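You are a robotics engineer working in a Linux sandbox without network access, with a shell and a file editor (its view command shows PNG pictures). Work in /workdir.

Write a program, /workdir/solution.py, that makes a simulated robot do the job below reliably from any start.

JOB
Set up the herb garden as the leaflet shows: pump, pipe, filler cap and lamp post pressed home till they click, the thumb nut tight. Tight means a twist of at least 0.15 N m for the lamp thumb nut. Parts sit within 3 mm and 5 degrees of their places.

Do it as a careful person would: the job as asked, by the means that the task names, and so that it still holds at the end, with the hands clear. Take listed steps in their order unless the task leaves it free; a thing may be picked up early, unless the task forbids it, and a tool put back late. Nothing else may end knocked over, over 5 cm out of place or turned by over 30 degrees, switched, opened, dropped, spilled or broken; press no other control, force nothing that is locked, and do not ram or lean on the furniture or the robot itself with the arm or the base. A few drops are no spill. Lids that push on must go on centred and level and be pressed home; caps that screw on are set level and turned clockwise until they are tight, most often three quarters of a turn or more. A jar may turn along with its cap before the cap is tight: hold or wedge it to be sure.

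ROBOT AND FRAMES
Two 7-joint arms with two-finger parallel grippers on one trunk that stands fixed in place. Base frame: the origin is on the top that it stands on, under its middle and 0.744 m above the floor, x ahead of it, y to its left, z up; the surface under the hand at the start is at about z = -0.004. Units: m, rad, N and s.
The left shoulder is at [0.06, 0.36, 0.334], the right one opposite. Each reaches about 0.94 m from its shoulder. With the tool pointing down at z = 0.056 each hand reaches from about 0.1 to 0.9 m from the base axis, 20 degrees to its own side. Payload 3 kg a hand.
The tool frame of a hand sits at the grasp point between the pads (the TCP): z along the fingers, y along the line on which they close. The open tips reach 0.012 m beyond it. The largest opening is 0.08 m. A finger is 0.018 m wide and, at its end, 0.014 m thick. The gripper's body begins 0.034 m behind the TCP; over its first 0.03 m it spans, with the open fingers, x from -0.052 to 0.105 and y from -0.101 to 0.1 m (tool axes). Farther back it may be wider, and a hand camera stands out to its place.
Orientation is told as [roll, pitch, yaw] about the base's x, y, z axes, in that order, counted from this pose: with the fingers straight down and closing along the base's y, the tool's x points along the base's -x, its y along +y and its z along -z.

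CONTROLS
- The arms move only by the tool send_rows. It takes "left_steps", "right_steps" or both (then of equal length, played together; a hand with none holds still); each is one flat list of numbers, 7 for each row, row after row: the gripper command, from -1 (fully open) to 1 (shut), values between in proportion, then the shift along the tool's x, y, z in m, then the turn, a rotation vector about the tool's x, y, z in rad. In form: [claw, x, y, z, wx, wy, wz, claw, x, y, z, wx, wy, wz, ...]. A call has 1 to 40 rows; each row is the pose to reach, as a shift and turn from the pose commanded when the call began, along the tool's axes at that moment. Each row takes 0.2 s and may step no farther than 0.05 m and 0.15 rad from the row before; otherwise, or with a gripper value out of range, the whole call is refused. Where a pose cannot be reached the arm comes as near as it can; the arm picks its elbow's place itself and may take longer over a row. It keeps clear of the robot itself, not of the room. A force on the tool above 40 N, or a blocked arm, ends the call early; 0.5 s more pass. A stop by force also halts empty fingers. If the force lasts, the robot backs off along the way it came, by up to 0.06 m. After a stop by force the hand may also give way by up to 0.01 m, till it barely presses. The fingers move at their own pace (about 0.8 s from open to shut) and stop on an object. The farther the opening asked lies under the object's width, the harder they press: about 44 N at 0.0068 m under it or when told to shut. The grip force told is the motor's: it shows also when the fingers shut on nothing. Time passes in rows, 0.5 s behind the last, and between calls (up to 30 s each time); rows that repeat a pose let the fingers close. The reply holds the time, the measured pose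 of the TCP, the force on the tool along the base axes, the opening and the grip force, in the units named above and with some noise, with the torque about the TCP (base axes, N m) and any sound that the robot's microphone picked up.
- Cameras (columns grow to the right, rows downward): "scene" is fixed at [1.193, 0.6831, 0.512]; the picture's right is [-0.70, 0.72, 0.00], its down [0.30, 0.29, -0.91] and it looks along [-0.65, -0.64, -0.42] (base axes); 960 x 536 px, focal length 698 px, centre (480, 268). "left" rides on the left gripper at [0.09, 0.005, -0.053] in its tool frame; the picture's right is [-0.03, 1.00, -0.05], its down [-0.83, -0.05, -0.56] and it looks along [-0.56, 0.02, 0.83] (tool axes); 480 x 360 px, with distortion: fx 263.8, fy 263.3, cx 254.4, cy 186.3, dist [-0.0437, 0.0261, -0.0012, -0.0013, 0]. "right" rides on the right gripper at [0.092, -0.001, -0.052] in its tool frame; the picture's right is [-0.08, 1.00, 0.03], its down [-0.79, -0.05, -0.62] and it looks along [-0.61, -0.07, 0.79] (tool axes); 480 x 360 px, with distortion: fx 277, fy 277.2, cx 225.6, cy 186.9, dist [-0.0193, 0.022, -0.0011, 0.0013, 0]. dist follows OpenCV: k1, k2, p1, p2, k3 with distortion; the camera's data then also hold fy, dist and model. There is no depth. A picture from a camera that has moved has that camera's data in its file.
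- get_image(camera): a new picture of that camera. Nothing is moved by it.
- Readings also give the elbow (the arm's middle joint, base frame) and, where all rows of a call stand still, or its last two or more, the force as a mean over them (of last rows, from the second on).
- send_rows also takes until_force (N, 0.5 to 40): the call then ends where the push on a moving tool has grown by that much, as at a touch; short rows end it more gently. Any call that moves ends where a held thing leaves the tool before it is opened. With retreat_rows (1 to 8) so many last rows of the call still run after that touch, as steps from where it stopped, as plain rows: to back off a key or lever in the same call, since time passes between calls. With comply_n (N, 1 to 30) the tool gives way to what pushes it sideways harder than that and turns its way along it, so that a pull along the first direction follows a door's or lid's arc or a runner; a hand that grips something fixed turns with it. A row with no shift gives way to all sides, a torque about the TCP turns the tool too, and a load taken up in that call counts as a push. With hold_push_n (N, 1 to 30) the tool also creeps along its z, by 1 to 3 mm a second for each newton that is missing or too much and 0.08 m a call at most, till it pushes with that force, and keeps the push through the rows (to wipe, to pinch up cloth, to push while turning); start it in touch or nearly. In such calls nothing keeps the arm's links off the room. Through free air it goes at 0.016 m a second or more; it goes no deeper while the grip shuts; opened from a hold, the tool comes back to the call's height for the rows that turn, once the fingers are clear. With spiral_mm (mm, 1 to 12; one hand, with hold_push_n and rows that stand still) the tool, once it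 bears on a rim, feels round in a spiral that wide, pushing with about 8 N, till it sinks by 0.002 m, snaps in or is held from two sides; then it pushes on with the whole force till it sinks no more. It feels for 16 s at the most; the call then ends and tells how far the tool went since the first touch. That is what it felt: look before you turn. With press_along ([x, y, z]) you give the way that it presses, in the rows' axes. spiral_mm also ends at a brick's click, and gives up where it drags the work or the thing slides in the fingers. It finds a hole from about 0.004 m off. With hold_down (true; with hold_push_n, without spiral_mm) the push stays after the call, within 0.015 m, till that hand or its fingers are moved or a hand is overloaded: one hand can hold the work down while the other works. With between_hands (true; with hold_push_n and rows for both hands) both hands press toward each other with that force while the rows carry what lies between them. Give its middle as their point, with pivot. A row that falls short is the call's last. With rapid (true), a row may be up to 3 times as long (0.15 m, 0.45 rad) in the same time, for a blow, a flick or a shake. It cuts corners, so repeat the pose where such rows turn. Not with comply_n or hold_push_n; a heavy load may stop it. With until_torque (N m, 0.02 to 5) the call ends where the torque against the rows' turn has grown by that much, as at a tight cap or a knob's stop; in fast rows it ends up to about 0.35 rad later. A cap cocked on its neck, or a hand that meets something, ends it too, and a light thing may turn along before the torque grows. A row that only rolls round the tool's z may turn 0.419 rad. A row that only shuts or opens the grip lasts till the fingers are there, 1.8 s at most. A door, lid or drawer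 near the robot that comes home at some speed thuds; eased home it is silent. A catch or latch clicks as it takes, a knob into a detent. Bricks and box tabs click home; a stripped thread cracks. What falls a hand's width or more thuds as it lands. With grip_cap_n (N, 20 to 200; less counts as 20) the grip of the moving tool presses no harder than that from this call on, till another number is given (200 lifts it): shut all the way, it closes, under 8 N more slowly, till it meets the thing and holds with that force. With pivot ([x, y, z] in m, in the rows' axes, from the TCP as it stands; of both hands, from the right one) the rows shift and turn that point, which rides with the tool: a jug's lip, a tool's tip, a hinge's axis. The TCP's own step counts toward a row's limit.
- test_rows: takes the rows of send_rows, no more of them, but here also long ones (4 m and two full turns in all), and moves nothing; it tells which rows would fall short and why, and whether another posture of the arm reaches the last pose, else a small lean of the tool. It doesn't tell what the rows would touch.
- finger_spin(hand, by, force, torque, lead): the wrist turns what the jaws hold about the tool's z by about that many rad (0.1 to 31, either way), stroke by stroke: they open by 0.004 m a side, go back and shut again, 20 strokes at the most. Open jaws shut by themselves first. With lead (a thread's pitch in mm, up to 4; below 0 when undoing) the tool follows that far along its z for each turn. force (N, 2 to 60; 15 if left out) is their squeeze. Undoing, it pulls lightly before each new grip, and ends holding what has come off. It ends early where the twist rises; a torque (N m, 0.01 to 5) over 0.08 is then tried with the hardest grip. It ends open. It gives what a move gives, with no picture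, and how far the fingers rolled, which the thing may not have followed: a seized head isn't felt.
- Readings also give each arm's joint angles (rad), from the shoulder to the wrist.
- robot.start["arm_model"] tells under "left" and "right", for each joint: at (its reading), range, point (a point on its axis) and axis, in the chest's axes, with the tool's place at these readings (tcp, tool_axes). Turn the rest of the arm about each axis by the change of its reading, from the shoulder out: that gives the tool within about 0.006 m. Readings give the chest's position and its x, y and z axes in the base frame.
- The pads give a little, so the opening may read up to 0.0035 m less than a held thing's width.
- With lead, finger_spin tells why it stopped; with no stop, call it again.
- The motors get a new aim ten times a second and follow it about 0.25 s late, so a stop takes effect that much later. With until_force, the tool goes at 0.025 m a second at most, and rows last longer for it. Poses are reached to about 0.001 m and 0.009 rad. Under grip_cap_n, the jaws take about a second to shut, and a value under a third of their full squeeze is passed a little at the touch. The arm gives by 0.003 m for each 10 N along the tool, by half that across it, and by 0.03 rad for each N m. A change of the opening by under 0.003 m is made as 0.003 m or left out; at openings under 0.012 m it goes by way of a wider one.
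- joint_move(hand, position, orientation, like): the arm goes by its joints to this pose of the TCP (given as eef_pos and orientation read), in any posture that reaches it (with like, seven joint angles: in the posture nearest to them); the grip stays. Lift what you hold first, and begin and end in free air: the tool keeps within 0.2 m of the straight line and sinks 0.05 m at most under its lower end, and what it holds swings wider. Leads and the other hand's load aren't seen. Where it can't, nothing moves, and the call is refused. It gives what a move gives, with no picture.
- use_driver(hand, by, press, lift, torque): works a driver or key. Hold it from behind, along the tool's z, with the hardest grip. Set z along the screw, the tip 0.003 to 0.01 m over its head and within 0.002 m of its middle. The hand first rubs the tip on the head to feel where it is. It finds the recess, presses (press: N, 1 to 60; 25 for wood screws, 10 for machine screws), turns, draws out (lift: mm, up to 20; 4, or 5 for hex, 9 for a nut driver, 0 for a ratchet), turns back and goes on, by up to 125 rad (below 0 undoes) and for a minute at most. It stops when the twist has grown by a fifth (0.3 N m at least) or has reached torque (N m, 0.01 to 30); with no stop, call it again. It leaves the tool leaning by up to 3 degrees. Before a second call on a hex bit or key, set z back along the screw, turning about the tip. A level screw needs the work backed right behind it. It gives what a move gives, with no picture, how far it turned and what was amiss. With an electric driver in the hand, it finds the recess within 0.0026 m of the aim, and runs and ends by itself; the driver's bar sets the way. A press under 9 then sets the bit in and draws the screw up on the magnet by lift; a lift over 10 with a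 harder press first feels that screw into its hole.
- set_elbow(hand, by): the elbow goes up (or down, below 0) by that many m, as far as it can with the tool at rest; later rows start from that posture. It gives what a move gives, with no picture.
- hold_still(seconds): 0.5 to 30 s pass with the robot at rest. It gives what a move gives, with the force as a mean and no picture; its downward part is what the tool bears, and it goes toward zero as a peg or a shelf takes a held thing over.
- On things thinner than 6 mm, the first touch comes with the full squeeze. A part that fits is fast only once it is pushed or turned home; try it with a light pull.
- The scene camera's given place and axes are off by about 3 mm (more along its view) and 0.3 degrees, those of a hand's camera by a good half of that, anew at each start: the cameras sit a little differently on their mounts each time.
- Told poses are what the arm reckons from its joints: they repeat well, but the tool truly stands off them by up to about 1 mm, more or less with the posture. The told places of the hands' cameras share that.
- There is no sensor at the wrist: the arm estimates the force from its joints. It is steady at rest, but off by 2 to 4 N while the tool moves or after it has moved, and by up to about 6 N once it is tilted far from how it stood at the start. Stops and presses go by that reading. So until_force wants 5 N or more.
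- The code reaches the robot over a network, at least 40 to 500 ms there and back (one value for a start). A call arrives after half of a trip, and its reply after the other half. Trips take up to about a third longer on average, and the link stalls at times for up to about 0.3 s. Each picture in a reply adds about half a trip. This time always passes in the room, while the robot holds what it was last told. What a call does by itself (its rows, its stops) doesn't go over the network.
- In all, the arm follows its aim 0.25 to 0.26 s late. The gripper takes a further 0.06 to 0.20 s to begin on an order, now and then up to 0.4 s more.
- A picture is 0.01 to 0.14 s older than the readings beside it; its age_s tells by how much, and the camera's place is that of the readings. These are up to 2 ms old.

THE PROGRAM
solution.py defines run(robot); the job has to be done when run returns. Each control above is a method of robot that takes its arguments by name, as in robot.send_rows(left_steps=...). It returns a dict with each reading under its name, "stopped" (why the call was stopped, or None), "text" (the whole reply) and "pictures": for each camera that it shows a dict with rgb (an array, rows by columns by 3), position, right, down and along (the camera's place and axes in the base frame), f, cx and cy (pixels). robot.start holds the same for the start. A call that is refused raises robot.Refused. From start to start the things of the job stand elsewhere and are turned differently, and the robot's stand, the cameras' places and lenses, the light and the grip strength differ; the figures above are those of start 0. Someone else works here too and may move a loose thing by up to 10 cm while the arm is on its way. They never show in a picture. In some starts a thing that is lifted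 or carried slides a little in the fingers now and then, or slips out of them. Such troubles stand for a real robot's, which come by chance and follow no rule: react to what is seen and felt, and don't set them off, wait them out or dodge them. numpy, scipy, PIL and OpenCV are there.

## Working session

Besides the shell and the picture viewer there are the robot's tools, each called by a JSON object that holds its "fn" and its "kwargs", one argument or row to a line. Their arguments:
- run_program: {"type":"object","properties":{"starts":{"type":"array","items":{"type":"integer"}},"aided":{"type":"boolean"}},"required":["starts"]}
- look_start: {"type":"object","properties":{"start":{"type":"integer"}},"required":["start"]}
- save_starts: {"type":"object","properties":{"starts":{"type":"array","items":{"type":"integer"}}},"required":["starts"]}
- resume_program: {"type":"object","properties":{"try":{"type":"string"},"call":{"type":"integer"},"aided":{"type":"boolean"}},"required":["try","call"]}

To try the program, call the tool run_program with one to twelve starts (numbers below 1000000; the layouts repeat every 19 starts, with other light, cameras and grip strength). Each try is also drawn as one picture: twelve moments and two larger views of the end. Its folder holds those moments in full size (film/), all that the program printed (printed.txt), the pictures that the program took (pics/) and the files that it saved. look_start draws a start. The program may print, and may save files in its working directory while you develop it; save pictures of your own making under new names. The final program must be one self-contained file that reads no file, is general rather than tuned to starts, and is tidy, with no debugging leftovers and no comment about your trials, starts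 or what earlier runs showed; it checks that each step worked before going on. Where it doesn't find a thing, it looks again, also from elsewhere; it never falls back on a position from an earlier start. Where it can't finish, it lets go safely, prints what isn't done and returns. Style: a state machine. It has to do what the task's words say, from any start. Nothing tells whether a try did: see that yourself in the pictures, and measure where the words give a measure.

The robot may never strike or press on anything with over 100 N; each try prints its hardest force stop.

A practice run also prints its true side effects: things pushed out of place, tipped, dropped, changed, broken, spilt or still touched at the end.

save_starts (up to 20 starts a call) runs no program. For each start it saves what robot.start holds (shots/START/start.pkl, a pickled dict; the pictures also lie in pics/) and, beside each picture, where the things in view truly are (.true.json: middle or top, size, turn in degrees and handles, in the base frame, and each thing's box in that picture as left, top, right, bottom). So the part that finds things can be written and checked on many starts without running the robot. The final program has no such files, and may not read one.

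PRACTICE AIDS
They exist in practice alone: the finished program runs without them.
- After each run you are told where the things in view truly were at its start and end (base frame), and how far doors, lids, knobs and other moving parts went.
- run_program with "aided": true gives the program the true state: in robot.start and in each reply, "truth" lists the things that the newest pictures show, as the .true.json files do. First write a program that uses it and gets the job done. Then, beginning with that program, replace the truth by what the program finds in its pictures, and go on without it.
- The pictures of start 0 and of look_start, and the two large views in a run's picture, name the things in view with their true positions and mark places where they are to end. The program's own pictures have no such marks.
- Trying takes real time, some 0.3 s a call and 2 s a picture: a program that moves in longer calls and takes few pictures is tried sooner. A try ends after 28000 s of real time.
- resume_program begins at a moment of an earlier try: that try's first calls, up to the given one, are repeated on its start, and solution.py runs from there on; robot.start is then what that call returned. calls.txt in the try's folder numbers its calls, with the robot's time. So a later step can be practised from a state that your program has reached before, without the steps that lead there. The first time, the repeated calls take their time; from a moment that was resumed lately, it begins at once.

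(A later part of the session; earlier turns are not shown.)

```bash
cd /workdir && cat src/c_vision.py
```

```text
# --------------------------------------------------------------------------
# Pictures and model fitting
# --------------------------------------------------------------------------

class View:
    """A picture with its camera, its colour gradients and the things that block it."""

    def __init__(self, picture):
        self.rgb = np.ascontiguousarray(picture["rgb"], np.uint8)
        self.pose = camera_pose(picture)
        self.focal = np.array([picture["f"], picture.get("fy", picture["f"])], float)
        self.centre = np.array([picture["cx"], picture["cy"]], float)
        self.dist = np.array(picture.get("dist", np.zeros(5)), float)
        self.tool, self.blockers = None, []
        self.white = np.ones(3, np.float32)
        self._colours = {}
        smooth = cv2.GaussianBlur(self.rgb.astype(np.float32), (0, 0), 0.7)
        self.gx, self.gy = cv2.Scharr(smooth, -1, 1, 0) / 32, cv2.Scharr(smooth, -1, 0, 1) / 32
        self.smooth = smooth.round().astype(np.uint8)

    def project(self, points):
        local = self.pose.into(points)
        depth = np.maximum(local[..., 2], 1e-3)
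        x, y = np.clip(local[..., 0] / depth, -2, 2), np.clip(local[..., 1] / depth, -2, 2)
        k1, k2, p1, p2, k3 = self.dist
        r2 = x * x + y * y
        radial = 1 + np.minimum(r2, 2) * (k1 + np.minimum(r2, 2) * (k2 + np.minimum(r2, 2) * k3))
        u = x * radial + 2 * p1 * x * y + p2 * (r2 + 2 * x * x)
        v = y * radial + p1 * (r2 + 2 * y * y) + 2 * p2 * x * y
        return np.stack([u, v], -1) * self.focal + self.centre

    def inside(self, pixels, border=3):
        rows, columns = self.rgb.shape[:2]
        return ((pixels >= border) & (pixels <= (columns - 1 - border, rows - 1 - border))).all(-1)

    def sees(self, points, owner=None, others=()):
        """Which points are in the picture and not behind something."""
        seen = self.inside(self.project(points))
        eye = self.pose.p
        for thing in ([owner] if owner else []) + self.blockers + list(others):
            if not seen.any():
                break
            bears_them = owner and (thing is owner or thing.kind in OPENINGS and not owner.shape.solids)
            seen[seen] = ~thing.hides(eye, points[seen], -0.3 if bears_them else 0.8)
        return seen

    def unblocked(self):
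        """A mask of the pixels that the hand and its load leave free."""
        mask = np.zeros(self.rgb.shape[:2], np.float32)
        mask[4:-4, 4:-4] = 1
        for blocker in self.blockers:
            for u, v in self.project(blocker.skin()):
                cv2.circle(mask, (int(u), int(v)), 11, 0, -1)
        return mask

    def edges_of(self, thing, others=()):
        """The thing's visible edge samples: model points, pixels and unit normals."""
        local, tangents = thing.shape.outline(thing.into(self.pose.p))
        seen = self.sees(thing.out(local), thing, others)
        local, tangents = local[seen], tangents[seen]
        pixels = self.project(thing.out(local))
        along = unit(self.project(thing.out(local + 0.1 * tangents)) - pixels)
        return local, pixels, np.c_[-along[:, 1], along[:, 0]]

    def edge_profile(self, pixels, normals, offsets):
        """Strength of the edges that run square to the normals, at offsets along them."""
        where = pixels[:, None] + offsets[None, :, None] * normals[:, None]
        gx, gy = sample(self.gx, where), sample(self.gy, where)
        nx, ny = normals[:, None, :1], normals[:, None, 1:]
        across = ((gx * nx + gy * ny) ** 2).mean(-1)
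        along = ((gy * nx - gx * ny) ** 2).mean(-1)
        return np.sqrt(across), ramp(across / (across + along + 1e-6), 0.75, 0.93)

    def match_edges(self, pixels, normals, reach):
        """The offset of the best edge along each normal, and the trust in it."""
        step = 0.5
        offsets = np.arange(-reach - step, reach + 1.1 * step, step)
        strength, aligned = self.edge_profile(pixels, normals, offsets)
        before, here, after = strength[:, :-2], strength[:, 1:-1], strength[:, 2:]
        merit = ((here >= before) & (here > after)) * aligned[:, 1:-1] * here / (here + 14.0)
        best = (merit * np.exp(-0.5 * (offsets[1:-1] / reach) ** 2)).argmax(1)
        at = np.arange(len(pixels)), best
        bend = np.minimum(before[at] - 2 * here[at] + after[at], -1e-6)
        fine = np.clip(0.5 * (before[at] - after[at]) / bend, -0.5, 0.5)
        return offsets[1:-1][best] + step * fine, merit[at] * (here[at] > 1.5)

    def contrast(self, pixels, normals):
        """How much the picture differs between the two sides of an edge."""
        one, other = sample(self.smooth, np.stack([pixels + 3 * normals, pixels - 3 * normals]))
        return cv2.absdiff(one, other).mean(-1)

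    def colour(self, name, where):
        """How well these places in the picture fit a named colour, from 0 to 1."""
        if name not in self._colours:
            raw = cv2.GaussianBlur(self.rgb, (0, 0), 1.0).astype(np.float32) / 255
            rgb = raw / self.white
            rgb += ramp(raw, 0.95, 0.99) * (rgb.max(-1, keepdims=True) - rgb)  # burnt-out channels
            hue, saturation, value = cv2.split(cv2.cvtColor(rgb, cv2.COLOR_RGB2HSV))
            (centre, spread), (s0, s1), (v0, v1) = COLOURS[name]
            fit = ramp(np.abs(wrap(hue - centre, 360)), spread + 12, spread)
            fit *= ramp(saturation, s0 - 0.1, s0) * ramp(saturation, s1 + 0.12, s1)
            fit *= ramp(value, v0 - 0.12, v0) * ramp(value, v1 + 0.12, v1)
            self._colours[name] = np.uint8(255 * fit)
        return sample(self._colours[name], where) / np.float32(255)


def camera_pose(picture):
    u, _, vt = np.linalg.svd(np.array([picture["right"], picture["down"], picture["along"]]).T)
    return Pose(picture["position"], u @ vt)


def sample(image, where):
    return cv2.remap(image, where.astype(np.float32), None, cv2.INTER_LINEAR,
                     borderMode=cv2.BORDER_REPLICATE)


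def fit(thing, views, spread, reach=6 * MM, others=(), holder=None, coloured=False):
    """Moves a thing till its edges lie on those in the views.

    spread: how far it may be off along and about the axes, and in size.
    holder: the tool that holds it, whose axes count then.
    """
    frame = holder or Pose(thing.pose.p if thing.fitted else thing.middle)
    stiffness = 1 / np.maximum(np.array(spread, float), 1e-7) ** 2
    state, moved = np.zeros(7), thing
    for stage in range(7):
        rows, gaps, trusts, widths = [], [], [], []
        for view in views:
            local, pixels, normals = view.edges_of(moved, others)
            if len(local) < 4:
                continue
            points = moved.out(local)
            width = max(2.0, reach * 0.62 ** stage * view.focal[0] / norm(points.mean(0) - view.pose.p))
            gap, trust = view.match_edges(pixels, normals, width)
            slope = np.stack([((view.project(points + 1e-5 * axis) - pixels) * normals).sum(1)
                              for axis in frame.R.T], 1) * 1e5
            arm = frame.into(points) - state[:3]
            stretch = (slope * ((points - moved.pose.p) @ frame.R)).sum(1)
            rows.append(np.c_[slope, np.cross(arm, slope), stretch])
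            gaps.append(gap)
            trusts.append(trust)
            widths.append(np.full(len(gap), width))
        if not rows:
            break
        rows, gaps, trusts, widths = map(np.concatenate, (rows, gaps, trusts, widths))
        step = np.zeros(7)
        for tightness in (1.5, 3, 4):
            weight = trusts / (1 + (tightness * (gaps - rows @ step) / widths) ** 2)
            step = np.linalg.solve(rows.T @ (rows * weight[:, None]) + np.diag(stiffness),
                                   rows.T @ (weight * gaps) - stiffness * state)
        state += step
        moved = thing.at(thing.pose.turned(rot(frame.R @ state[3:6]), frame.p)
                         .shifted(frame.R @ state[:3]))
        moved.size = thing.size * (1 + state[6])
    moved.score = evidence(moved, views, others, coloured)
    return moved


def best_fit(guesses, *how, **options):
    return max((fit(guess, *how, **options) for guess in guesses), key=lambda thing: thing.score)


def evidence(thing, views, others=(), coloured=True):
    """How well the views bear out a thing's edges and colours, from 0 to 1."""
    body, telling, colours = [np.zeros(6)], [np.full(4, 0.35)], []
    box = len(rests(thing.kind, thing.fallen)) > 1 and thing.shape.telling
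    for view in views:
        local, pixels, normals = view.edges_of(thing, others)
        if len(pixels):
            gap, trust = view.match_edges(pixels, normals, 2.0)
            tells = ((local > box[0]) & (local < box[1])).all(1) if box else np.zeros(len(local), bool)
            body.append((ramp(trust, 0.05, 0.35) * np.exp(-0.5 * (gap / 1.1) ** 2))[~tells])
            telling.append(ramp(view.contrast(pixels, normals), 4, 18)[tells])
        for name, local in thing.shape.spots * coloured:
            spots = thing.out(local)
            spots = spots[view.sees(spots, thing, others)]
            if len(spots):
                colours.append(view.colour(name, view.project(spots)[None])[0])
    colour = np.concatenate(colours).mean() if colours else 1 - 0.5 * coloured
    share = 0.35 * bool(box)
    edge = (1 - share) * np.concatenate(body).mean() + share * np.concatenate(telling).mean()
    return float(edge * ramp(colour, 0.05, 0.7))


def resting(thing, rest, x, y, ground, yaw=0.0):
    """A thing on the ground with its middle over x, y."""
    thing = thing.at(Pose(R=rot(EZ * yaw) @ rest))
    return thing.at(thing.pose.shifted((x, y, ground) - np.r_[thing.middle[:2], thing.foot]))


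class Plan:
    """The views merged into maps of level slices, in which resting parts are searched."""

    CELL = 1.5 * MM
    SLICE = 4 * MM

    def __init__(self, views, low, high):
        self.views, self.low = views, np.array(low, float)
        self.cells = tuple(8 * fft.next_fast_len(int(n / 8) + 1)
                           for n in (np.array(high) - self.low) / self.CELL)
        self._spectra = {}
        self._masks = [view.unblocked() for view in views]

    def _slice(self, feature, level):
        """The mean over the views of a colour's fit, or of the edges' doubled direction."""
        nx, ny = self.cells
        xs, ys = (self.low[i] + (np.arange(-1, n // 8 + 1) * 8 + 3.5) * self.CELL
                  for i, n in enumerate(self.cells))
        grid = np.stack(np.meshgrid(xs, ys, [level * self.SLICE], indexing="ij"), -1)[:, :, 0]
        total, count = np.zeros((nx, ny), np.complex64), np.full((nx, ny), 0.4, np.float32)
        for view, mask in zip(self.views, self._masks):
            where = cv2.resize(view.project(grid).astype(np.float32), None, fx=8, fy=8)[8:-8, 8:-8]
            valid = sample(mask, where)
            j, i, w, h = cv2.boundingRect((valid > 0).astype(np.uint8))
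            if min(w, h) < 4:
                continue
            window = np.s_[i:i + h, j:j + w]
            if feature == "edge":
                image = cv2.GaussianBlur(sample(view.rgb, where[window]).astype(np.float32), (0, 0), 1.0)
                gx, gy = cv2.Scharr(image, -1, 0, 1) / 32, cv2.Scharr(image, -1, 1, 0) / 32
                mean = np.full((1, 3), 1 / 3, np.float32)
                xx, yy, xy = (cv2.transform(a, mean) for a in (gx * gx, gy * gy, gx * gy))
                value = (xx - yy + 2j * xy) / (xx + yy + 25)
            else:
                value = view.colour(feature, where[window])
            total[window] += value * valid[window]
            count[window] += valid[window]
        return total / count

    def _spectrum(self, feature, level, stride):
        key = feature, level, stride
        if key not in self._spectra:
            nx, ny = self.cells
            field = self._slice(feature, level).reshape(nx // stride, stride, ny // stride, stride)
            self._spectra[key] = fft.fft2(field.mean((1, 3)))
        return self._spectra[key]

    def _response(self, marks, turn, stride):
        """The mean of the maps under weighted marks, for every place of the turned pattern."""
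        shape = tuple(n // stride for n in self.cells)
        total, count = 0, 0
        for feature, points, weights in marks:
            cells = np.round((points @ turn.T)[:, :2] / (self.CELL * stride)).astype(int) % shape
            levels = np.round(points[:, 2] / self.SLICE).astype(int)
            for level in np.unique(levels):
                here = levels == level
                if here.mean() < 0.15:
                    continue
                pattern = np.zeros(shape, np.complex64)
                np.add.at(pattern, tuple(cells[here].T), weights[here])
                total = total + self._spectrum(feature, level, stride) * fft.fft2(pattern).conj()
                count += here.sum()
        return np.maximum(fft.ifft2(total).real / count, 0) if count else np.ones(shape)

    def search(self, model, wanted):
        """The likeliest places of a part that rests as its model does at the origin."""
        eye = model.into([0, 0, 0.45])
        local, tangents = model.shape.outline(eye)
        tangents = tangents @ model.pose.R.T
        keep = ~model.shape.hides(eye, local, -0.1) & (np.abs(tangents[:, 2]) < 0.6)
        points, tangents = model.out(local[keep]), tangents[keep]
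        normals = -np.exp(2j * np.arctan2(tangents[:, 1], tangents[:, 0]))
        spots = [(name, model.out(p[~model.shape.hides(eye, p, -0.1)])) for name, p in model.shape.spots]
        spots = [(name, p, np.ones(len(p))) for name, p in spots if len(p)]
        radius = np.hypot(points[:, 0], points[:, 1]).max()
        stride = 2 if radius > 0.06 else 1
        period = SYMMETRY.get(model.kind, 0) if abs(model.pose.R[2, 2]) > 0.9 else 2 * math.pi
        steps = max(1, int(period * radius / (3.5 * MM * stride)))
        best, best_yaw = 0, 0
        for yaw in np.arange(steps) * period / steps:
            turn = rot(EZ * yaw)
            score = self._response([("edge", points, normals * np.exp(2j * yaw))], turn, stride)
            score *= self._response(spots, turn, stride) ** 2
            best_yaw = np.where(score > best, yaw, best_yaw)
            best = np.maximum(score, best)
        self._spectra = {key: value for key, value in self._spectra.items() if key[0] == "edge"}
        best = np.ascontiguousarray(best, np.float32)
        found = []
        for _ in range(wanted):
            i, j = np.unravel_index(best.argmax(), best.shape)
            x, y = self.low + (np.array([i, j]) * stride + (stride - 1) / 2) * self.CELL
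            thing = model.at(Pose((x, y, 0), rot(EZ * best_yaw[i, j])) @ model.pose)
            thing.score = float(best[i, j])
            found.append(thing)
            cv2.circle(best, (int(j), int(i)), 8, 0, -1)
        return found
```

```bash
cd /workdir && sed -n 1,420p src/g_job.py
```

```text
# --------------------------------------------------------------------------
# The job
# --------------------------------------------------------------------------

# The leaflet's steps: the part, what takes it, how high its foot comes in that, how deep
# it goes in, and how far short of that its catch or thread stops it (mm).
Step = collections.namedtuple("Step", "kind host foot depth catch")
STEPS = [
    Step("pump", "bay", 0, 11, 2.2),
    Step("pipe", "pump", PUMP_TOP, 9.4, 3),
    Step("deck", "tank", LEDGE, 20, 0),
    Step("pot", "pot hole", -38.9, 39.4, 0),
    Step("plug", "pot", 4.5, 45.5, 0),
    Step("dome", "pot", 41.2, 23, 0),
    Step("cap", "cap hole", -9, 9, 2.5),
    Step("gauge", "gauge hole", -56, 56, 0),
    Step("post", "socket", -35.1, 35.1, 2.5),
    Step("lamp", "post", SHOULDER, STUD_TOP - SHOULDER, 0),
    Step("nut", "lamp", COLLAR - 1.2, STUD_TOP - SHOULDER - COLLAR + 1.2, 6.2),
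]
CLICKING = ("pump", "pipe", "cap", "post")

# Where each hand looks from to cover its half of the bench: x, y to its own side, pitch.
SURVEY_STOPS = [(0.45, 0.42, 0.45), (0.68, 0.42, 0.35), (0.68, 0.14, 0.35), (0.48, 0.12, 0.45),
                (0.42, 0.25, 0.75)]

PECKS = np.vstack([np.zeros(3), 1.2 * circle(6), 2.4 * circle(9)]) * MM  # where a seat is felt for

PATIENCE = 10  # how often a state may come up for one part
HOPELESS = 200  # the cost of a part that cannot be taken
NUT_TRAVEL = 28  # the least that the nut turns on its way down
NUT_TORQUES = (0.25, 0.19)  # the second is for fingers that slip before the first


class State(enum.Enum):
    SURVEY = "survey"
    SEEK = "seek"
    CHOOSE = "choose"
    APPROACH = "approach"
    GRASP = "grasp"
    HAND_OVER = "hand_over"
    SET_ASIDE = "set_aside"
    CARRY = "carry"
    INSERT = "insert"
    PRESS = "press"
    TIGHTEN = "tighten"
    CHECK = "check"
    RECOVER = "recover"
    FINISH = "finish"
    END = "end"


class Job:
    """The state machine. Each state is a method that returns the next state."""

    def __init__(self, robot):
        self.robot = robot
        self.arms = [Arm(robot, side) for side in SIDES]
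        self.bench = Bench()
        self.todo = [step for step in STEPS for _ in range(KIT[step.kind])]
        self.state, self.done = State.SURVEY, []
        self.arm, self.part, self.host, self.choice = self.arms[0], None, None, None
        self.seated, self.purpose, self.pictures = None, None, {}
        self.visits, self.failures, self.cleared = collections.Counter(), [], []

    def run(self):
        while self.state is not State.END:
            self.visits[self.state] += 1
            if self.visits[self.state] > PATIENCE:
                self.state = State.FINISH
            try:
                self.state = getattr(self, self.state.value)()
            except (Trouble, self.robot.Refused) as trouble:
                print(f"{self.state.value}: {trouble}")
                if self.choice:
                    self.failures.append(self.choice.tool)
                self.state = State.END if self.state is State.FINISH else State.RECOVER

    @property
    def step(self):
        return self.todo[0]

    @property
    def other(self):
        return self.arms[self.arm is self.arms[0]]

    def seat(self, host):
        axis = EZ if host.kind == "lamp" else host.pose.R[:, 2]  # the loose lamp droops on its post
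        return Pose(host.pose.p + axis * self.step.foot * host.size * MM, self.bench.tank.pose.R)

    def park(self, arm):
        if norm(arm.pose.p - arm.home.p) > 0.02:
            arm.travel(arm.home, self.bench.obstacles())

    def use(self, arm):
        self.arm = arm
        self.park(self.other)

    def resume(self):
        """The state in which to go on after a trouble."""
        holders = [arm for arm in self.arms if arm.load]
        if not holders:
            return State.CHOOSE
        self.use(holders[0])
        would_topple = self.part.kind == "post" and self.purpose is State.CARRY
        return State.SET_ASIDE if self.visits[self.purpose] % 3 == 2 and not would_topple else self.purpose

    def fasten(self):
        """The state that follows once a part is in its seat."""
        if self.step.kind == "nut":
            return State.TIGHTEN
        return State.PRESS if self.arm.clicks < 0 else State.CHECK

    def lost(self):
        """How many things of each kind have to be found."""
        held = collections.Counter(arm.load.kind for arm in self.arms if arm.load)
        return self.bench.missing() - held

    def is_in_seat(self, part, host):
        x, y, z = part.pose.p - self.seat(host).p
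        return math.hypot(x, y) < 3 * MM and z < (self.step.catch + 2.5) * MM and part.pose.tilt < 0.09

    def shortfall(self):
        """How far the part in the fingers stands above its seat."""
        return self.arm.pose.p[2] - self.seated.p[2]

    def leave(self, pose):
        self.part.pose = pose
        self.bench.things.append(self.part)
        self.arm.rise(0.05)

    # States

    def survey(self):
        """Looks over the whole bench with both hands."""
        bench, self.pictures = self.bench, {arm: [] for arm in self.arms}
        for arm in self.arms:
            self.use(arm)
            if not arm.load:
                arm.set_opening(WIDE_OPEN)
            for x, y, pitch in SURVEY_STOPS:
                yaw = arm.sign * (0, 0, 0.5, -0.7, -1.3)[self.visits[State.SURVEY] % 5]
                arm.travel(Pose((x, y * arm.sign, 0.31), downward(yaw, pitch)), bench.obstacles())
                self.pictures[arm].append(arm.picture())
        if not bench.size:
            self.calibrate()
            plan = self.plan()
            bench.search(plan, bench.missing())
            bench.trace_trays(plan.views)
        else:
            bench.doubt(self.plan().views)
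        return State.SEEK if self.lost() else self.resume()

    def seek(self):
        """Looks over the garden too, for parts that were moved or have fallen, perhaps into their seat."""
        bench = self.bench
        for arm in reversed(self.arms):
            for aside in (0, 0.12 * arm.sign):
                self.look_both_ways(arm, bench.tank.pose.p + aside * EY, bench.obstacles())
        plan = self.plan()
        if self.host and self.lost()[self.step.kind]:
            part = Thing(self.step.kind, self.seat(self.host), bench.size, fallen=True)
            part = best_fit([part.at(part.pose.shifted(EZ * high)) for high in (0, self.step.catch * MM)],
                            plan.views, [.001, .001, .001, .02, .02, .02, 0], 2 * MM, bench.besides(None), coloured=True)
            if part.score > 0.5:
                bench.note(part)
        bench.search(plan, self.lost(), fallen=True)
        return self.resume()

    def choose(self):
        """Takes the easiest part of the step next; parts and seats are paired from right to left."""
        if not self.todo:
            return State.FINISH
        parts = sorted(self.bench.all(self.step.kind, False), key=lambda part: part.middle[1])
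        parts = [part for part in parts if not part.doubted] or parts
        parts = [part for part in parts if part.foot > self.bench.table + 2 * TRAY_RIM] or parts
        hosts = sorted((host for host in self.bench.all(self.step.host) if (self.step, host) not in self.done),
                       key=lambda host: host.pose.p[1])
        if not parts:
            raise Trouble(f"no {self.step.kind} is to be seen")
        pairs = [pair for pair in itertools.product(parts, hosts) if self.is_in_seat(*pair)] or zip(parts, hosts)
        costs = {pair: self.difficulty(*pair) for pair in pairs}
        self.part, self.host = min(costs, key=costs.get)
        if min(costs.values()) == HOPELESS:
            self.part, self.host = self.blocker(self.part, self.host), None
        return State.APPROACH

    def approach(self):
        """Looks at the part from afar and from near, as it may have been moved."""
        part, bench, views = self.part, self.bench, []
        unsure = len(rests(part.kind, part.fallen)) > 1
        for distance in (0.15, 0.05):
            choices = self.choices(part, self.host, self.choice if views else None)
            if not choices or views and choices[0].cost > self.choice.cost + 12:
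                return State.CHOOSE
            self.choice = self.reachable(choices)
            viewpoint = self.choice.tool.back(distance)
            if not views and (unsure or not self.arm.reaches(viewpoint)):
                viewpoint = self.lookout(part.middle)  # which way it lies is told best from above
            self.arm.set_opening(max(self.choice.opening, 0 if views else 0.06))
            self.arm.travel(viewpoint, bench.obstacles())
            views.append(self.arm.look())
            if not self.review(views[-1], part):
                return State.CHOOSE
            seen = bench.settle(part, views, bench.besides(part), 0.3 * MM if len(views) == 1 else 1 * MM)
            if unsure and len(views) > 1:
                seen = bench.likeliest_rest(seen, views, bench.besides(part))
            before, part.pose = part.pose, min(seated_poses(part.kind, seen.pose), key=part.pose.angle_to)
            if part.pose.angle_to(before) > 0.4:
                return State.CHOOSE
        return State.GRASP

    def grasp(self):
        arm, part, grip = self.arm, self.part, self.choice.grip
        shallower = min(len(self.failures), 2) * MM * (grip.style == "fit")  # to clear a flange
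        tool = (part.pose @ grip.pose).back(shallower)
        arm.move(tool.back(0.035))
        if arm.feel(tool):
            short = norm(arm.pose.p - tool.p)
            if short > 5 * MM:
                raise Trouble(f"the fingers met something above the {part.kind}")
            arm.move(arm.pose.back(1 * MM))
        self.take(arm, part, grip)
        self.bench.things.remove(part)
        self.purpose = self.choice.use
        if self.host and self.is_in_seat(part, self.host):
            self.seated = arm.pose.shifted(EZ * (self.seat(self.host).p - part.pose.p))
            return self.fasten()
        arm.rise(0.05)
        return self.purpose

    def hand_over(self):
        """One hand holds a part out beside the garden, and the other takes it by its top."""
        giver, taker = self.arm, self.other
        obstacles = self.bench.obstacles()
        grips = list(end_grips(giver.load, [0], "top"))
        pitch = -math.acos((giver.load.pose @ grips[0].pose).R[2, 2].clip(-1, 1)) / 2
        place = Pose((0.52, np.clip(self.bench.tank.pose.p[1] + 0.2 * giver.sign, -0.24, 0.24), 0.34))
        bearing = np.mean([arm.polar(place)[0] for arm in self.arms])
        meeting, facing = (Pose(place.p, downward(bearing - arm.sign * math.pi / 2, pitch)) for arm in (taker, giver))
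        offers = {grip: meeting @ (giver.load.pose @ grip.pose).inv() for grip in grips}
        fingers = fingers_shape(giver.width).skin * MM
        grip = min(offers, key=lambda grip: facing.angle_to(offers[grip])
                   + crowding(giver.load.pose @ grip.pose, grip.width, fingers))
        giver.travel(offers[grip], obstacles)
        part = giver.load.at(giver.pose @ giver.load.pose)
        taker.set_opening(0.06)
        taker.travel((part.pose @ grip.pose).back(0.13), obstacles)
        views = []
        for distance, aside in ((0.09, 0.0), (0.04, 0.03)):
            taker.move(part.pose @ grip.pose @ Pose((aside, 0, -distance)))
            views.append(self.watch(taker, giver))
            part = fit(part, views, [.002, .002, .002, .01, .05, .01, 0], holder=giver.pose)
        if not believed(part.kind, part.score):
            raise Trouble(f"the {part.kind} is not where the fingers took it")
        taker.set_opening(grip.width + 0.016)
        taker.move((part.pose @ grip.pose).back(0.03))
        taker.feel(part.pose @ grip.pose)
        self.take(taker, part, grip)
        self.part.pose, self.purpose = Pose((*self.part.middle[:2], self.part.foot)), State.CARRY
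        giver.let_go(0.02)
        giver.move(giver.pose.back(0.1))
        self.use(taker)
        return State.CARRY

    def set_aside(self):
        """Puts the part down where it can be taken better, or is out of the way."""
        arm, tool = self.arm, self.aside_tool()
        arm.travel(tool.shifted(EZ * 0.02), self.bench.obstacles())
        arm.feel(tool.shifted(-EZ * (0.5 if self.part.kind == "plug" else 5) * MM), 1.5 * MM)
        pose = arm.pose @ arm.load.pose
        if self.choice.grip.style == "right":
            pose = resting(self.part, UPRIGHT, *pose.p[:2], self.bench.table + TRAY_FLOOR).pose
        arm.let_go(RELEASE[self.part.kind])
        self.leave(pose)
        self.cleared.append(self.part)
        return State.CHOOSE

    def carry(self):
        """Brings the part over its seat, and measures both from two heights."""
        arm, step, bench = self.arm, self.step, self.bench
        obstacles = bench.obstacles()
        _, turn = self.best_seating(arm, arm.load, arm.width, self.host, obstacles)
        views = []
        for lift in (0.10, 0.015):
            tool = self.seating_tool(turn).shifted(EZ * (step.depth * bench.size * MM + lift))
            if step.kind == "deck" and not views:
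                tool = tool.shifted(self.seat(self.host).R @ (0, -0.15, 0.08))  # to see past the deck
            if views and step.kind != "deck":
                arm.move(tool)
            else:
                arm.travel(tool, obstacles)
            views.append(arm.look())
            self.measure_load(views)
            self.measure_host(views)
        self.seated = self.seating_tool(turn)
        return State.INSERT

    def insert(self):
        """Lowers the part into its seat. Where it bears too early, it is lifted and tried a little aside."""
        arm, step = self.arm, self.step
        arm.move(self.seated.shifted(EZ * (step.depth * self.bench.size + 5) * MM))
        for aside in PECKS:
            seated, height = self.seated.shifted(aside), self.shortfall() + 3 * MM
            if aside.any():
                arm.rise(3 * MM)
                arm.move(seated.shifted(EZ * height))
            if any(self.lower(seated, force) for force in (6, 8, 11)[:2 if aside.any() else 3]):
                break
        else:
            raise Trouble(f"the {step.kind} did not go into its seat")
        return self.fasten()

    def press(self):
        """Presses the part home till it clicks."""
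        arm, before = self.arm, self.arm.snaps
        for push, force in ((arm.press, 22), (arm.press, 30), (arm.press, 37), (arm.bear_down, 30)):
            if arm.snaps == before:
                push(force)
        if arm.snaps == before and self.shortfall() > 1 * MM:
            raise Trouble(f"the {self.step.kind} did not click")
        return State.CHECK

    def tighten(self):
        """Runs the nut down till it is tight on the lamp. Where it binds too early, it is backed off."""
        arm, turned = self.arm, 0
        for _ in range(14):
            torque = NUT_TORQUES[turned > 2 * NUT_TRAVEL]
            angle, tight = arm.screw(np.clip(2 * math.pi * self.shortfall() / MM / THREAD_PITCH + 5, 5, 25), torque)
            turned += angle
            if tight and (turned > NUT_TRAVEL or self.shortfall() < 2 * MM):
                return State.CHECK
            if tight:
                turned += arm.screw(-math.pi, torque)[0]
            elif self.shortfall() < -1 * MM:
                arm.rise(-self.shortfall())  # keeps the fingertips off the lamp
        raise Trouble("the nut did not come tight on the lamp")

    def check(self):
        """Lets go and sees that the part sits in its place, if need be from other sides."""
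        arm, part, bench, seat = self.arm, self.part, self.bench, self.seat(self.host)
        load, drift = arm.load, (arm.pose.p - self.seated.p) * (1, 1, 0)
        arm.let_go(RELEASE[part.kind])
        if arm.clicks < 0 and load and self.visits[State.PRESS] < 3:
            arm.shut(FIRM)
            arm.load = load
            return State.PRESS
        self.leave(seat)
        lean = 0.02 * (part.kind in ("post", "lamp"))
        part.fitted, aside = True, -math.copysign(0.9, arm.polar(arm.aim)[5])
        for turn, reach in ((0, 3 * MM), (aside, 4 * MM), (aside, 8 * MM)):
            if turn:
                arm.let_go(WIDE_OPEN)
                arm.travel(arm.aim.turned(rot(EZ * turn), seat.p).shifted(EZ * 0.05), bench.obstacles())
            seen = fit(part.at(seat.shifted(drift)), [arm.look()], [reach / 3, reach / 3, .0003, lean, lean, .02, 0],
                       reach, bench.besides(part), coloured=not lean)
            if believed(part.kind, seen.score):
                part.pose = seen.pose if lean else seat
                bench.note_openings(part)
                self.done.append((self.todo.pop(0), self.host))
                self.visits, self.failures, self.cleared = collections.Counter(), [], []
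                return State.CHOOSE
        part.fitted, part.doubted = False, True
        raise Trouble(f"the {part.kind} does not sit in its place")

    def recover(self):
        """Draws the hands back, keeping what they hold, for a new look at the bench."""
        for arm in sorted(self.arms, key=lambda arm: bool(arm.load)):
            arm.relax()
            if not arm.load:
                arm.let_go()
            if norm(arm.pose.p - arm.home.p) > 0.02:
                arm.draw_back()
        return State.SURVEY

    def finish(self):
        """Puts down what is still held, clears the hands and tells what is left undone."""
        if self.todo:
            print("Not done:", ", ".join(step.kind for step in self.todo))
        for arm in sorted(self.arms, key=lambda arm: bool(arm.load)):
            if arm.load:
                self.arm = arm
                self.set_aside()
            self.park(arm)
        return State.END

    def lower(self, seated, force):
        """Goes down gently past the mouth of the seat and onto its bottom, and tells whether it got there."""
        step = self.step
        beyond = 1 if step.kind == "plug" else 5
        for height, pace in np.array([(step.depth * self.bench.size - 6, 1.5), (7, 3), (-beyond, 1.5)]) * MM:
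            if self.shortfall() > height + 1 * MM and self.arm.feel(seated.shifted(EZ * height), pace, force):
                break
        return self.shortfall() < (step.catch + 2.5) * MM

    # Planning

    def choices(self, part, host, former=None, pitches=PITCHES, without=None):
        """The ways to pick a part up, the best first. With no host, it is only to be set aside."""
        obstacles = self.bench.obstacles(part, without)
        nearby = obstacles[np.abs(obstacles - part.middle)[:, :2].max(1) < 0.28]
        onward, found = {}, []
        for grip in grips_of(part, pitches):
            tool = part.pose @ grip.pose
            if lowest_of_hand(tool) < self.bench.table + TRAY_RIM or former and tool.angle_to(former.tool) > 0.6:
                continue
            crowd, opening = min((crowding(tool, grip.width + extra, nearby, True) + cost, grip.width + extra)
                                 for extra, cost in ((14 * MM, 0), (7 * MM, 1.5)))
            if crowd == math.inf:
                continue
            crowd += sum(12 * ramp(norm(tool.p - failed.p) / 0.03 + tool.angle_to(failed), 1, 0)
                         for failed in self.failures)
            for arm in [former.arm] if former else self.arms:
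                cost, use = 0 if grip.style == "right" else 15, State.SET_ASIDE
                if host and grip.style == "pass":
                    cost, use = 0, State.HAND_OVER
                elif host and grip.style == "fit" and not (part.kind == "nut" and grip.cost):
                    key = arm.side, round(grip.pose.R[2, 0], 2), round(grip.pose.yaw, 2) * (part.kind in SYMMETRY)
                    if key not in onward:
                        onward[key] = self.best_seating(arm, part.at(grip.pose.inv()), grip.width, host, obstacles)
```

```bash
cd /workdir && sed -n 421,900p src/g_job.py
```

```text
                    if onward[key][0] < 35:
                        cost, use = onward[key][0], State.CARRY
                cost += grip.cost + crowd + arm.strain(tool, obstacles)
                if cost < math.inf:
                    found.append(Choice(cost, arm, grip, tool, opening, use))
        return sorted(found, key=lambda choice: choice.cost)

    def difficulty(self, part, host, **limits):
        return min((choice.cost for choice in self.choices(part, host, **limits)), default=HOPELESS)

    def blocker(self, part, host):
        """The loose neighbour that is best taken out of the way of a part."""
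        kinds = [step.kind for step in STEPS]
        nearest = cKDTree(part.skin()[:, :2])
        gaps = {thing: nearest.query(thing.skin()[:, :2])[0].min()
                for thing in self.bench.besides(part)
                if thing.kind in kinds and not thing.fitted and thing not in self.cleared}
        costs = {thing: self.difficulty(thing, None) for thing in sorted(gaps, key=gaps.get)[:4] if gaps[thing] < 0.11}
        costs = {thing: cost + self.difficulty(part, host, without=thing) + 100 * gaps[thing]
                 for thing, cost in costs.items() if cost < HOPELESS}
        if not costs:
            raise Trouble(f"there is no way to take the {part.kind}")
        return min(costs, key=costs.get)

    def reachable(self, choices):
        for choice in choices:
            self.use(choice.arm)
            if choice.arm.reaches(choice.tool.back(0.06), choice.tool, choice.tool.shifted(EZ * 0.12)):
                return choice
        raise Trouble(f"the {self.part.kind} is out of reach")

    def lookout(self, point):
        """A pose near the chosen grip from which the camera looks straight down on a point."""
        arm, obstacles, costs = self.arm, self.bench.obstacles(), {}
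        for yaw, height in itertools.product(np.arange(12) * math.pi / 6, (0.21, 0.27, 0.4)):
            axes = downward(yaw, 0.35)
            tool = Pose(point + EZ * height - axes @ arm.mount.p, axes)
            if room(tool, WIDE_OPEN, obstacles).min() > 0.02:
                costs[tool] = arm.strain(tool, obstacles) + 50 * height + tool.angle_to(self.choice.tool)
        for tool in sorted(costs, key=costs.get):
            if costs[tool] < math.inf and arm.reaches(tool):
                return tool
        return self.choice.tool.back(0.06)

    def aside_tool(self):
        """Where to put the load down: on a tray, with room to take it again, else where it was."""
        arm, part, bench = self.arm, self.part, self.bench
        obstacles, options = bench.obstacles(), []
        nearest, rest = cKDTree(obstacles[:, :2]), part.pose.R
        if self.choice.grip.style == "right":
            rest = rot(unit(np.cross(rest[:, 2], EZ)) * RIGHTING[part.kind]) @ rest
        for (x, y), yaw in itertools.product(bench.free_spots(nearest), np.arange(24) * math.pi / 12):
            there = resting(part, rest, x, y, bench.table + TRAY_FLOOR, yaw)
            if nearest.query(there.skin()[:, :2])[0].min() > 4 * MM:
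                tool, way = there.pose @ arm.load.pose.inv(), norm(there.middle - part.middle)
                cost = arm.strain(tool, obstacles) + 3 * way + 30 * ramp(way, 0.16, 0.08) * (not self.host)
                if cost < math.inf:
                    cost += 6 * ramp(nearest.query((x, y))[0], 0.07, 0.02)
                    options.append((cost + crowding(tool, arm.width + RELEASE[part.kind] + 4 * MM, obstacles), tool, there))
        best, best_tool = math.inf, part.pose @ arm.load.pose.inv()
        for cost, tool, there in sorted(options, key=lambda option: option[0])[:40]:
            if best <= cost + 4:
                break
            cost += self.difficulty(there, self.host, pitches=[0]) if self.host else 0
            if cost < best:
                best, best_tool = cost, tool
        return best_tool

    def best_seating(self, arm, load, width, host, obstacles):
        """The cost of seating a load, and the part's best turn against its seat."""
        seat, tank = self.seat(host), self.bench.tank
        options = []
        for turn in seated_poses(load.kind, Pose()):
            tool = seat @ turn @ load.pose.inv()
            cost = arm.strain(tool, obstacles)
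            if cost < math.inf:
                cost += crowding(tool, width + RELEASE[load.kind] - 1 * MM, obstacles)
            if load.kind in ("pump", "pipe"):
                cost += 1 + tool.R[:, 0] @ tank.pose.R[:, 1]  # the tank's wall hides the seat
            options.append((cost, turn))
        return min(options, key=lambda option: option[0])

    def seating_tool(self, turn):
        return self.seat(self.host) @ turn @ self.arm.load.pose.inv()

    # Measuring

    def plan(self):
        return Plan([arm.view(picture) for arm in self.arms for picture in self.pictures[arm]], *WORK_AREA)

    def look_both_ways(self, arm, point, obstacles):
        self.use(arm)
        for yaw in (0, math.pi):
            arm.travel(Pose((*point[:2], 0.31), downward(yaw)), obstacles)
            self.pictures[arm].append(arm.picture())

    def calibrate(self):
        """Finds how the cameras truly sit, and with that the kit's size and the table's height."""
        for arm in self.arms:
            arm.calibrate(self.pictures[arm])
        tank, _ = find_tank_and_deck(self.plan())
        for arm in reversed(self.arms):
            self.look_both_ways(arm, tank.pose.p, tank.skin())
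            arm.calibrate_tilt(tank, self.pictures[arm][-2:])
        self.bench.set_up(*find_tank_and_deck(self.plan()))

    def review(self, view, wanted):
        """Brings the bench up to date with a view. Tells whether the wanted thing is where it was."""
        before = wanted.middle
        self.bench.doubt([view])
        if any(thing.doubted and norm(thing.middle - before) < 0.2 for thing in self.bench.things):
            self.bench.search(Plan([view], before[:2] - 0.24, before[:2] + 0.24), self.lost())
        if wanted.doubted:
            raise Trouble(f"the {wanted.kind} is gone")
        return norm(wanted.middle - before) < 5 * MM

    def take(self, arm, part, grip):
        """Closes the fingers, which centre and square the part, and notes it as the arm's load."""
        if part.kind == "plug":
            arm.shut(GENTLE, grip.width - SPONGE_PINCH)
        else:
            arm.shut(SQUEEZE[part.kind])
            if arm.width > grip.width:
                arm.shut(SQUEEZE[part.kind])
            if not -3.5 * MM < arm.width - grip.width < 1.4 * MM:
                raise Trouble(f"the fingers did not close on the {part.kind}")
        arm.clicks = -(part.kind in CLICKING)
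        held = arm.pose.inv() @ part.pose
        fingers = held @ grip.pose
        arm.load = part.at(held.turned(between(fingers.R[:, 1], EY), fingers.p).shifted(-fingers.p * EY))

    def watch(self, watcher, holder):
        view = watcher.look()
        view.blockers += [Thing("hand", holder.pose, 1),
                          Thing("fingers", holder.pose, 1, fingers_shape(holder.width))]
        return view

    def measure_load(self, views):
        """Sees how the part lies in the fingers, where it may have slid."""
        arm, view = self.arm, views[-1]
        load = view.blockers.pop()
        spin = 0.05 if load.kind == "pump" else 0.001
        seen = fit(load, [view], [.0001, .0002, .0003, 0, 0, spin, 0], 1.5 * MM, holder=view.tool)
        if load.kind == "post" and len(views) == 1:  # its swing shows at its foot while that is clear of the socket
            swung = [load.at(load.pose.turned(rot(view.tool.R[:, 1] * angle), view.tool.p))
                     for angle in np.linspace(-0.15, 0.15, 13)]
            seen = best_fit(swung, [view], [.0005, .0002, .002, .005, .02, .003, 0], 4 * MM, holder=view.tool)
        swings = [0] if load.kind == "nut" else [0, .05]  # the knurl is too vague to tell a swing
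        slides = [fit(load, [view], [across, .0002, .005, 0, swing, spin, 0], 8 * MM, holder=view.tool)
                  for swing in swings for across in (.0001, .002)]
        for slid in slides:
            if slid.score > seen.score + 0.12 + min(2 * slid.pose.angle_to(load.pose), 0.08):
                seen = slid
        view.blockers.append(seen)
        if max(thing.score for thing in (seen, *slides)) < 0.18:
            raise Trouble(f"the {seen.kind} is not in the fingers as it was")
        arm.load = seen.at(view.tool.inv() @ seen.pose)

    def measure_host(self, views):
        """Finds the garden as a whole, and then the very thing that takes the part."""
        bench, host, tank = self.bench, self.host, self.bench.tank
        lean = 0.01 * (host.kind in ("post", "lamp"))
        for piece in [] if lean or host.kind == "socket" else [*bench.all("deck", True), tank]:
            height = 0 if bench.all("pot", True) else 0.0005  # the pots hide the holes that tell it
            seen = self.locate(piece, views, [.003, .003, height, 0, 0, .02, 0])
            if believed(piece.kind, seen.score):
                bench.move(tank, seen.pose @ piece.pose.inv() @ tank.pose)
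                break
        if host.kind == "socket":  # its inner and outer edges are easily taken for each other
            guesses = [host.at(host.pose @ Pose(aside)) for aside in (np.zeros(3), *circle(4) * 4 * MM)]
            seen = best_fit(guesses, views, [.003, .003, 0, 0, 0, .01, 0], 3 * MM, bench.besides(host))
        else:
            seen = self.locate(host, views, [.001, .001, 0, lean, lean, .01, 0])
        if not believed(host.kind, seen.score):
            raise Trouble(f"the {host.kind} is not where it was")
        bench.move(host, seen.pose)

    def locate(self, thing, views, spread):
        near, far = (fit(thing, views, spread, reach, self.bench.besides(thing)) for reach in (2 * MM, 5 * MM))
        return far if far.score > near.score + 0.02 else near


def run(robot):
    Job(robot).run()
```

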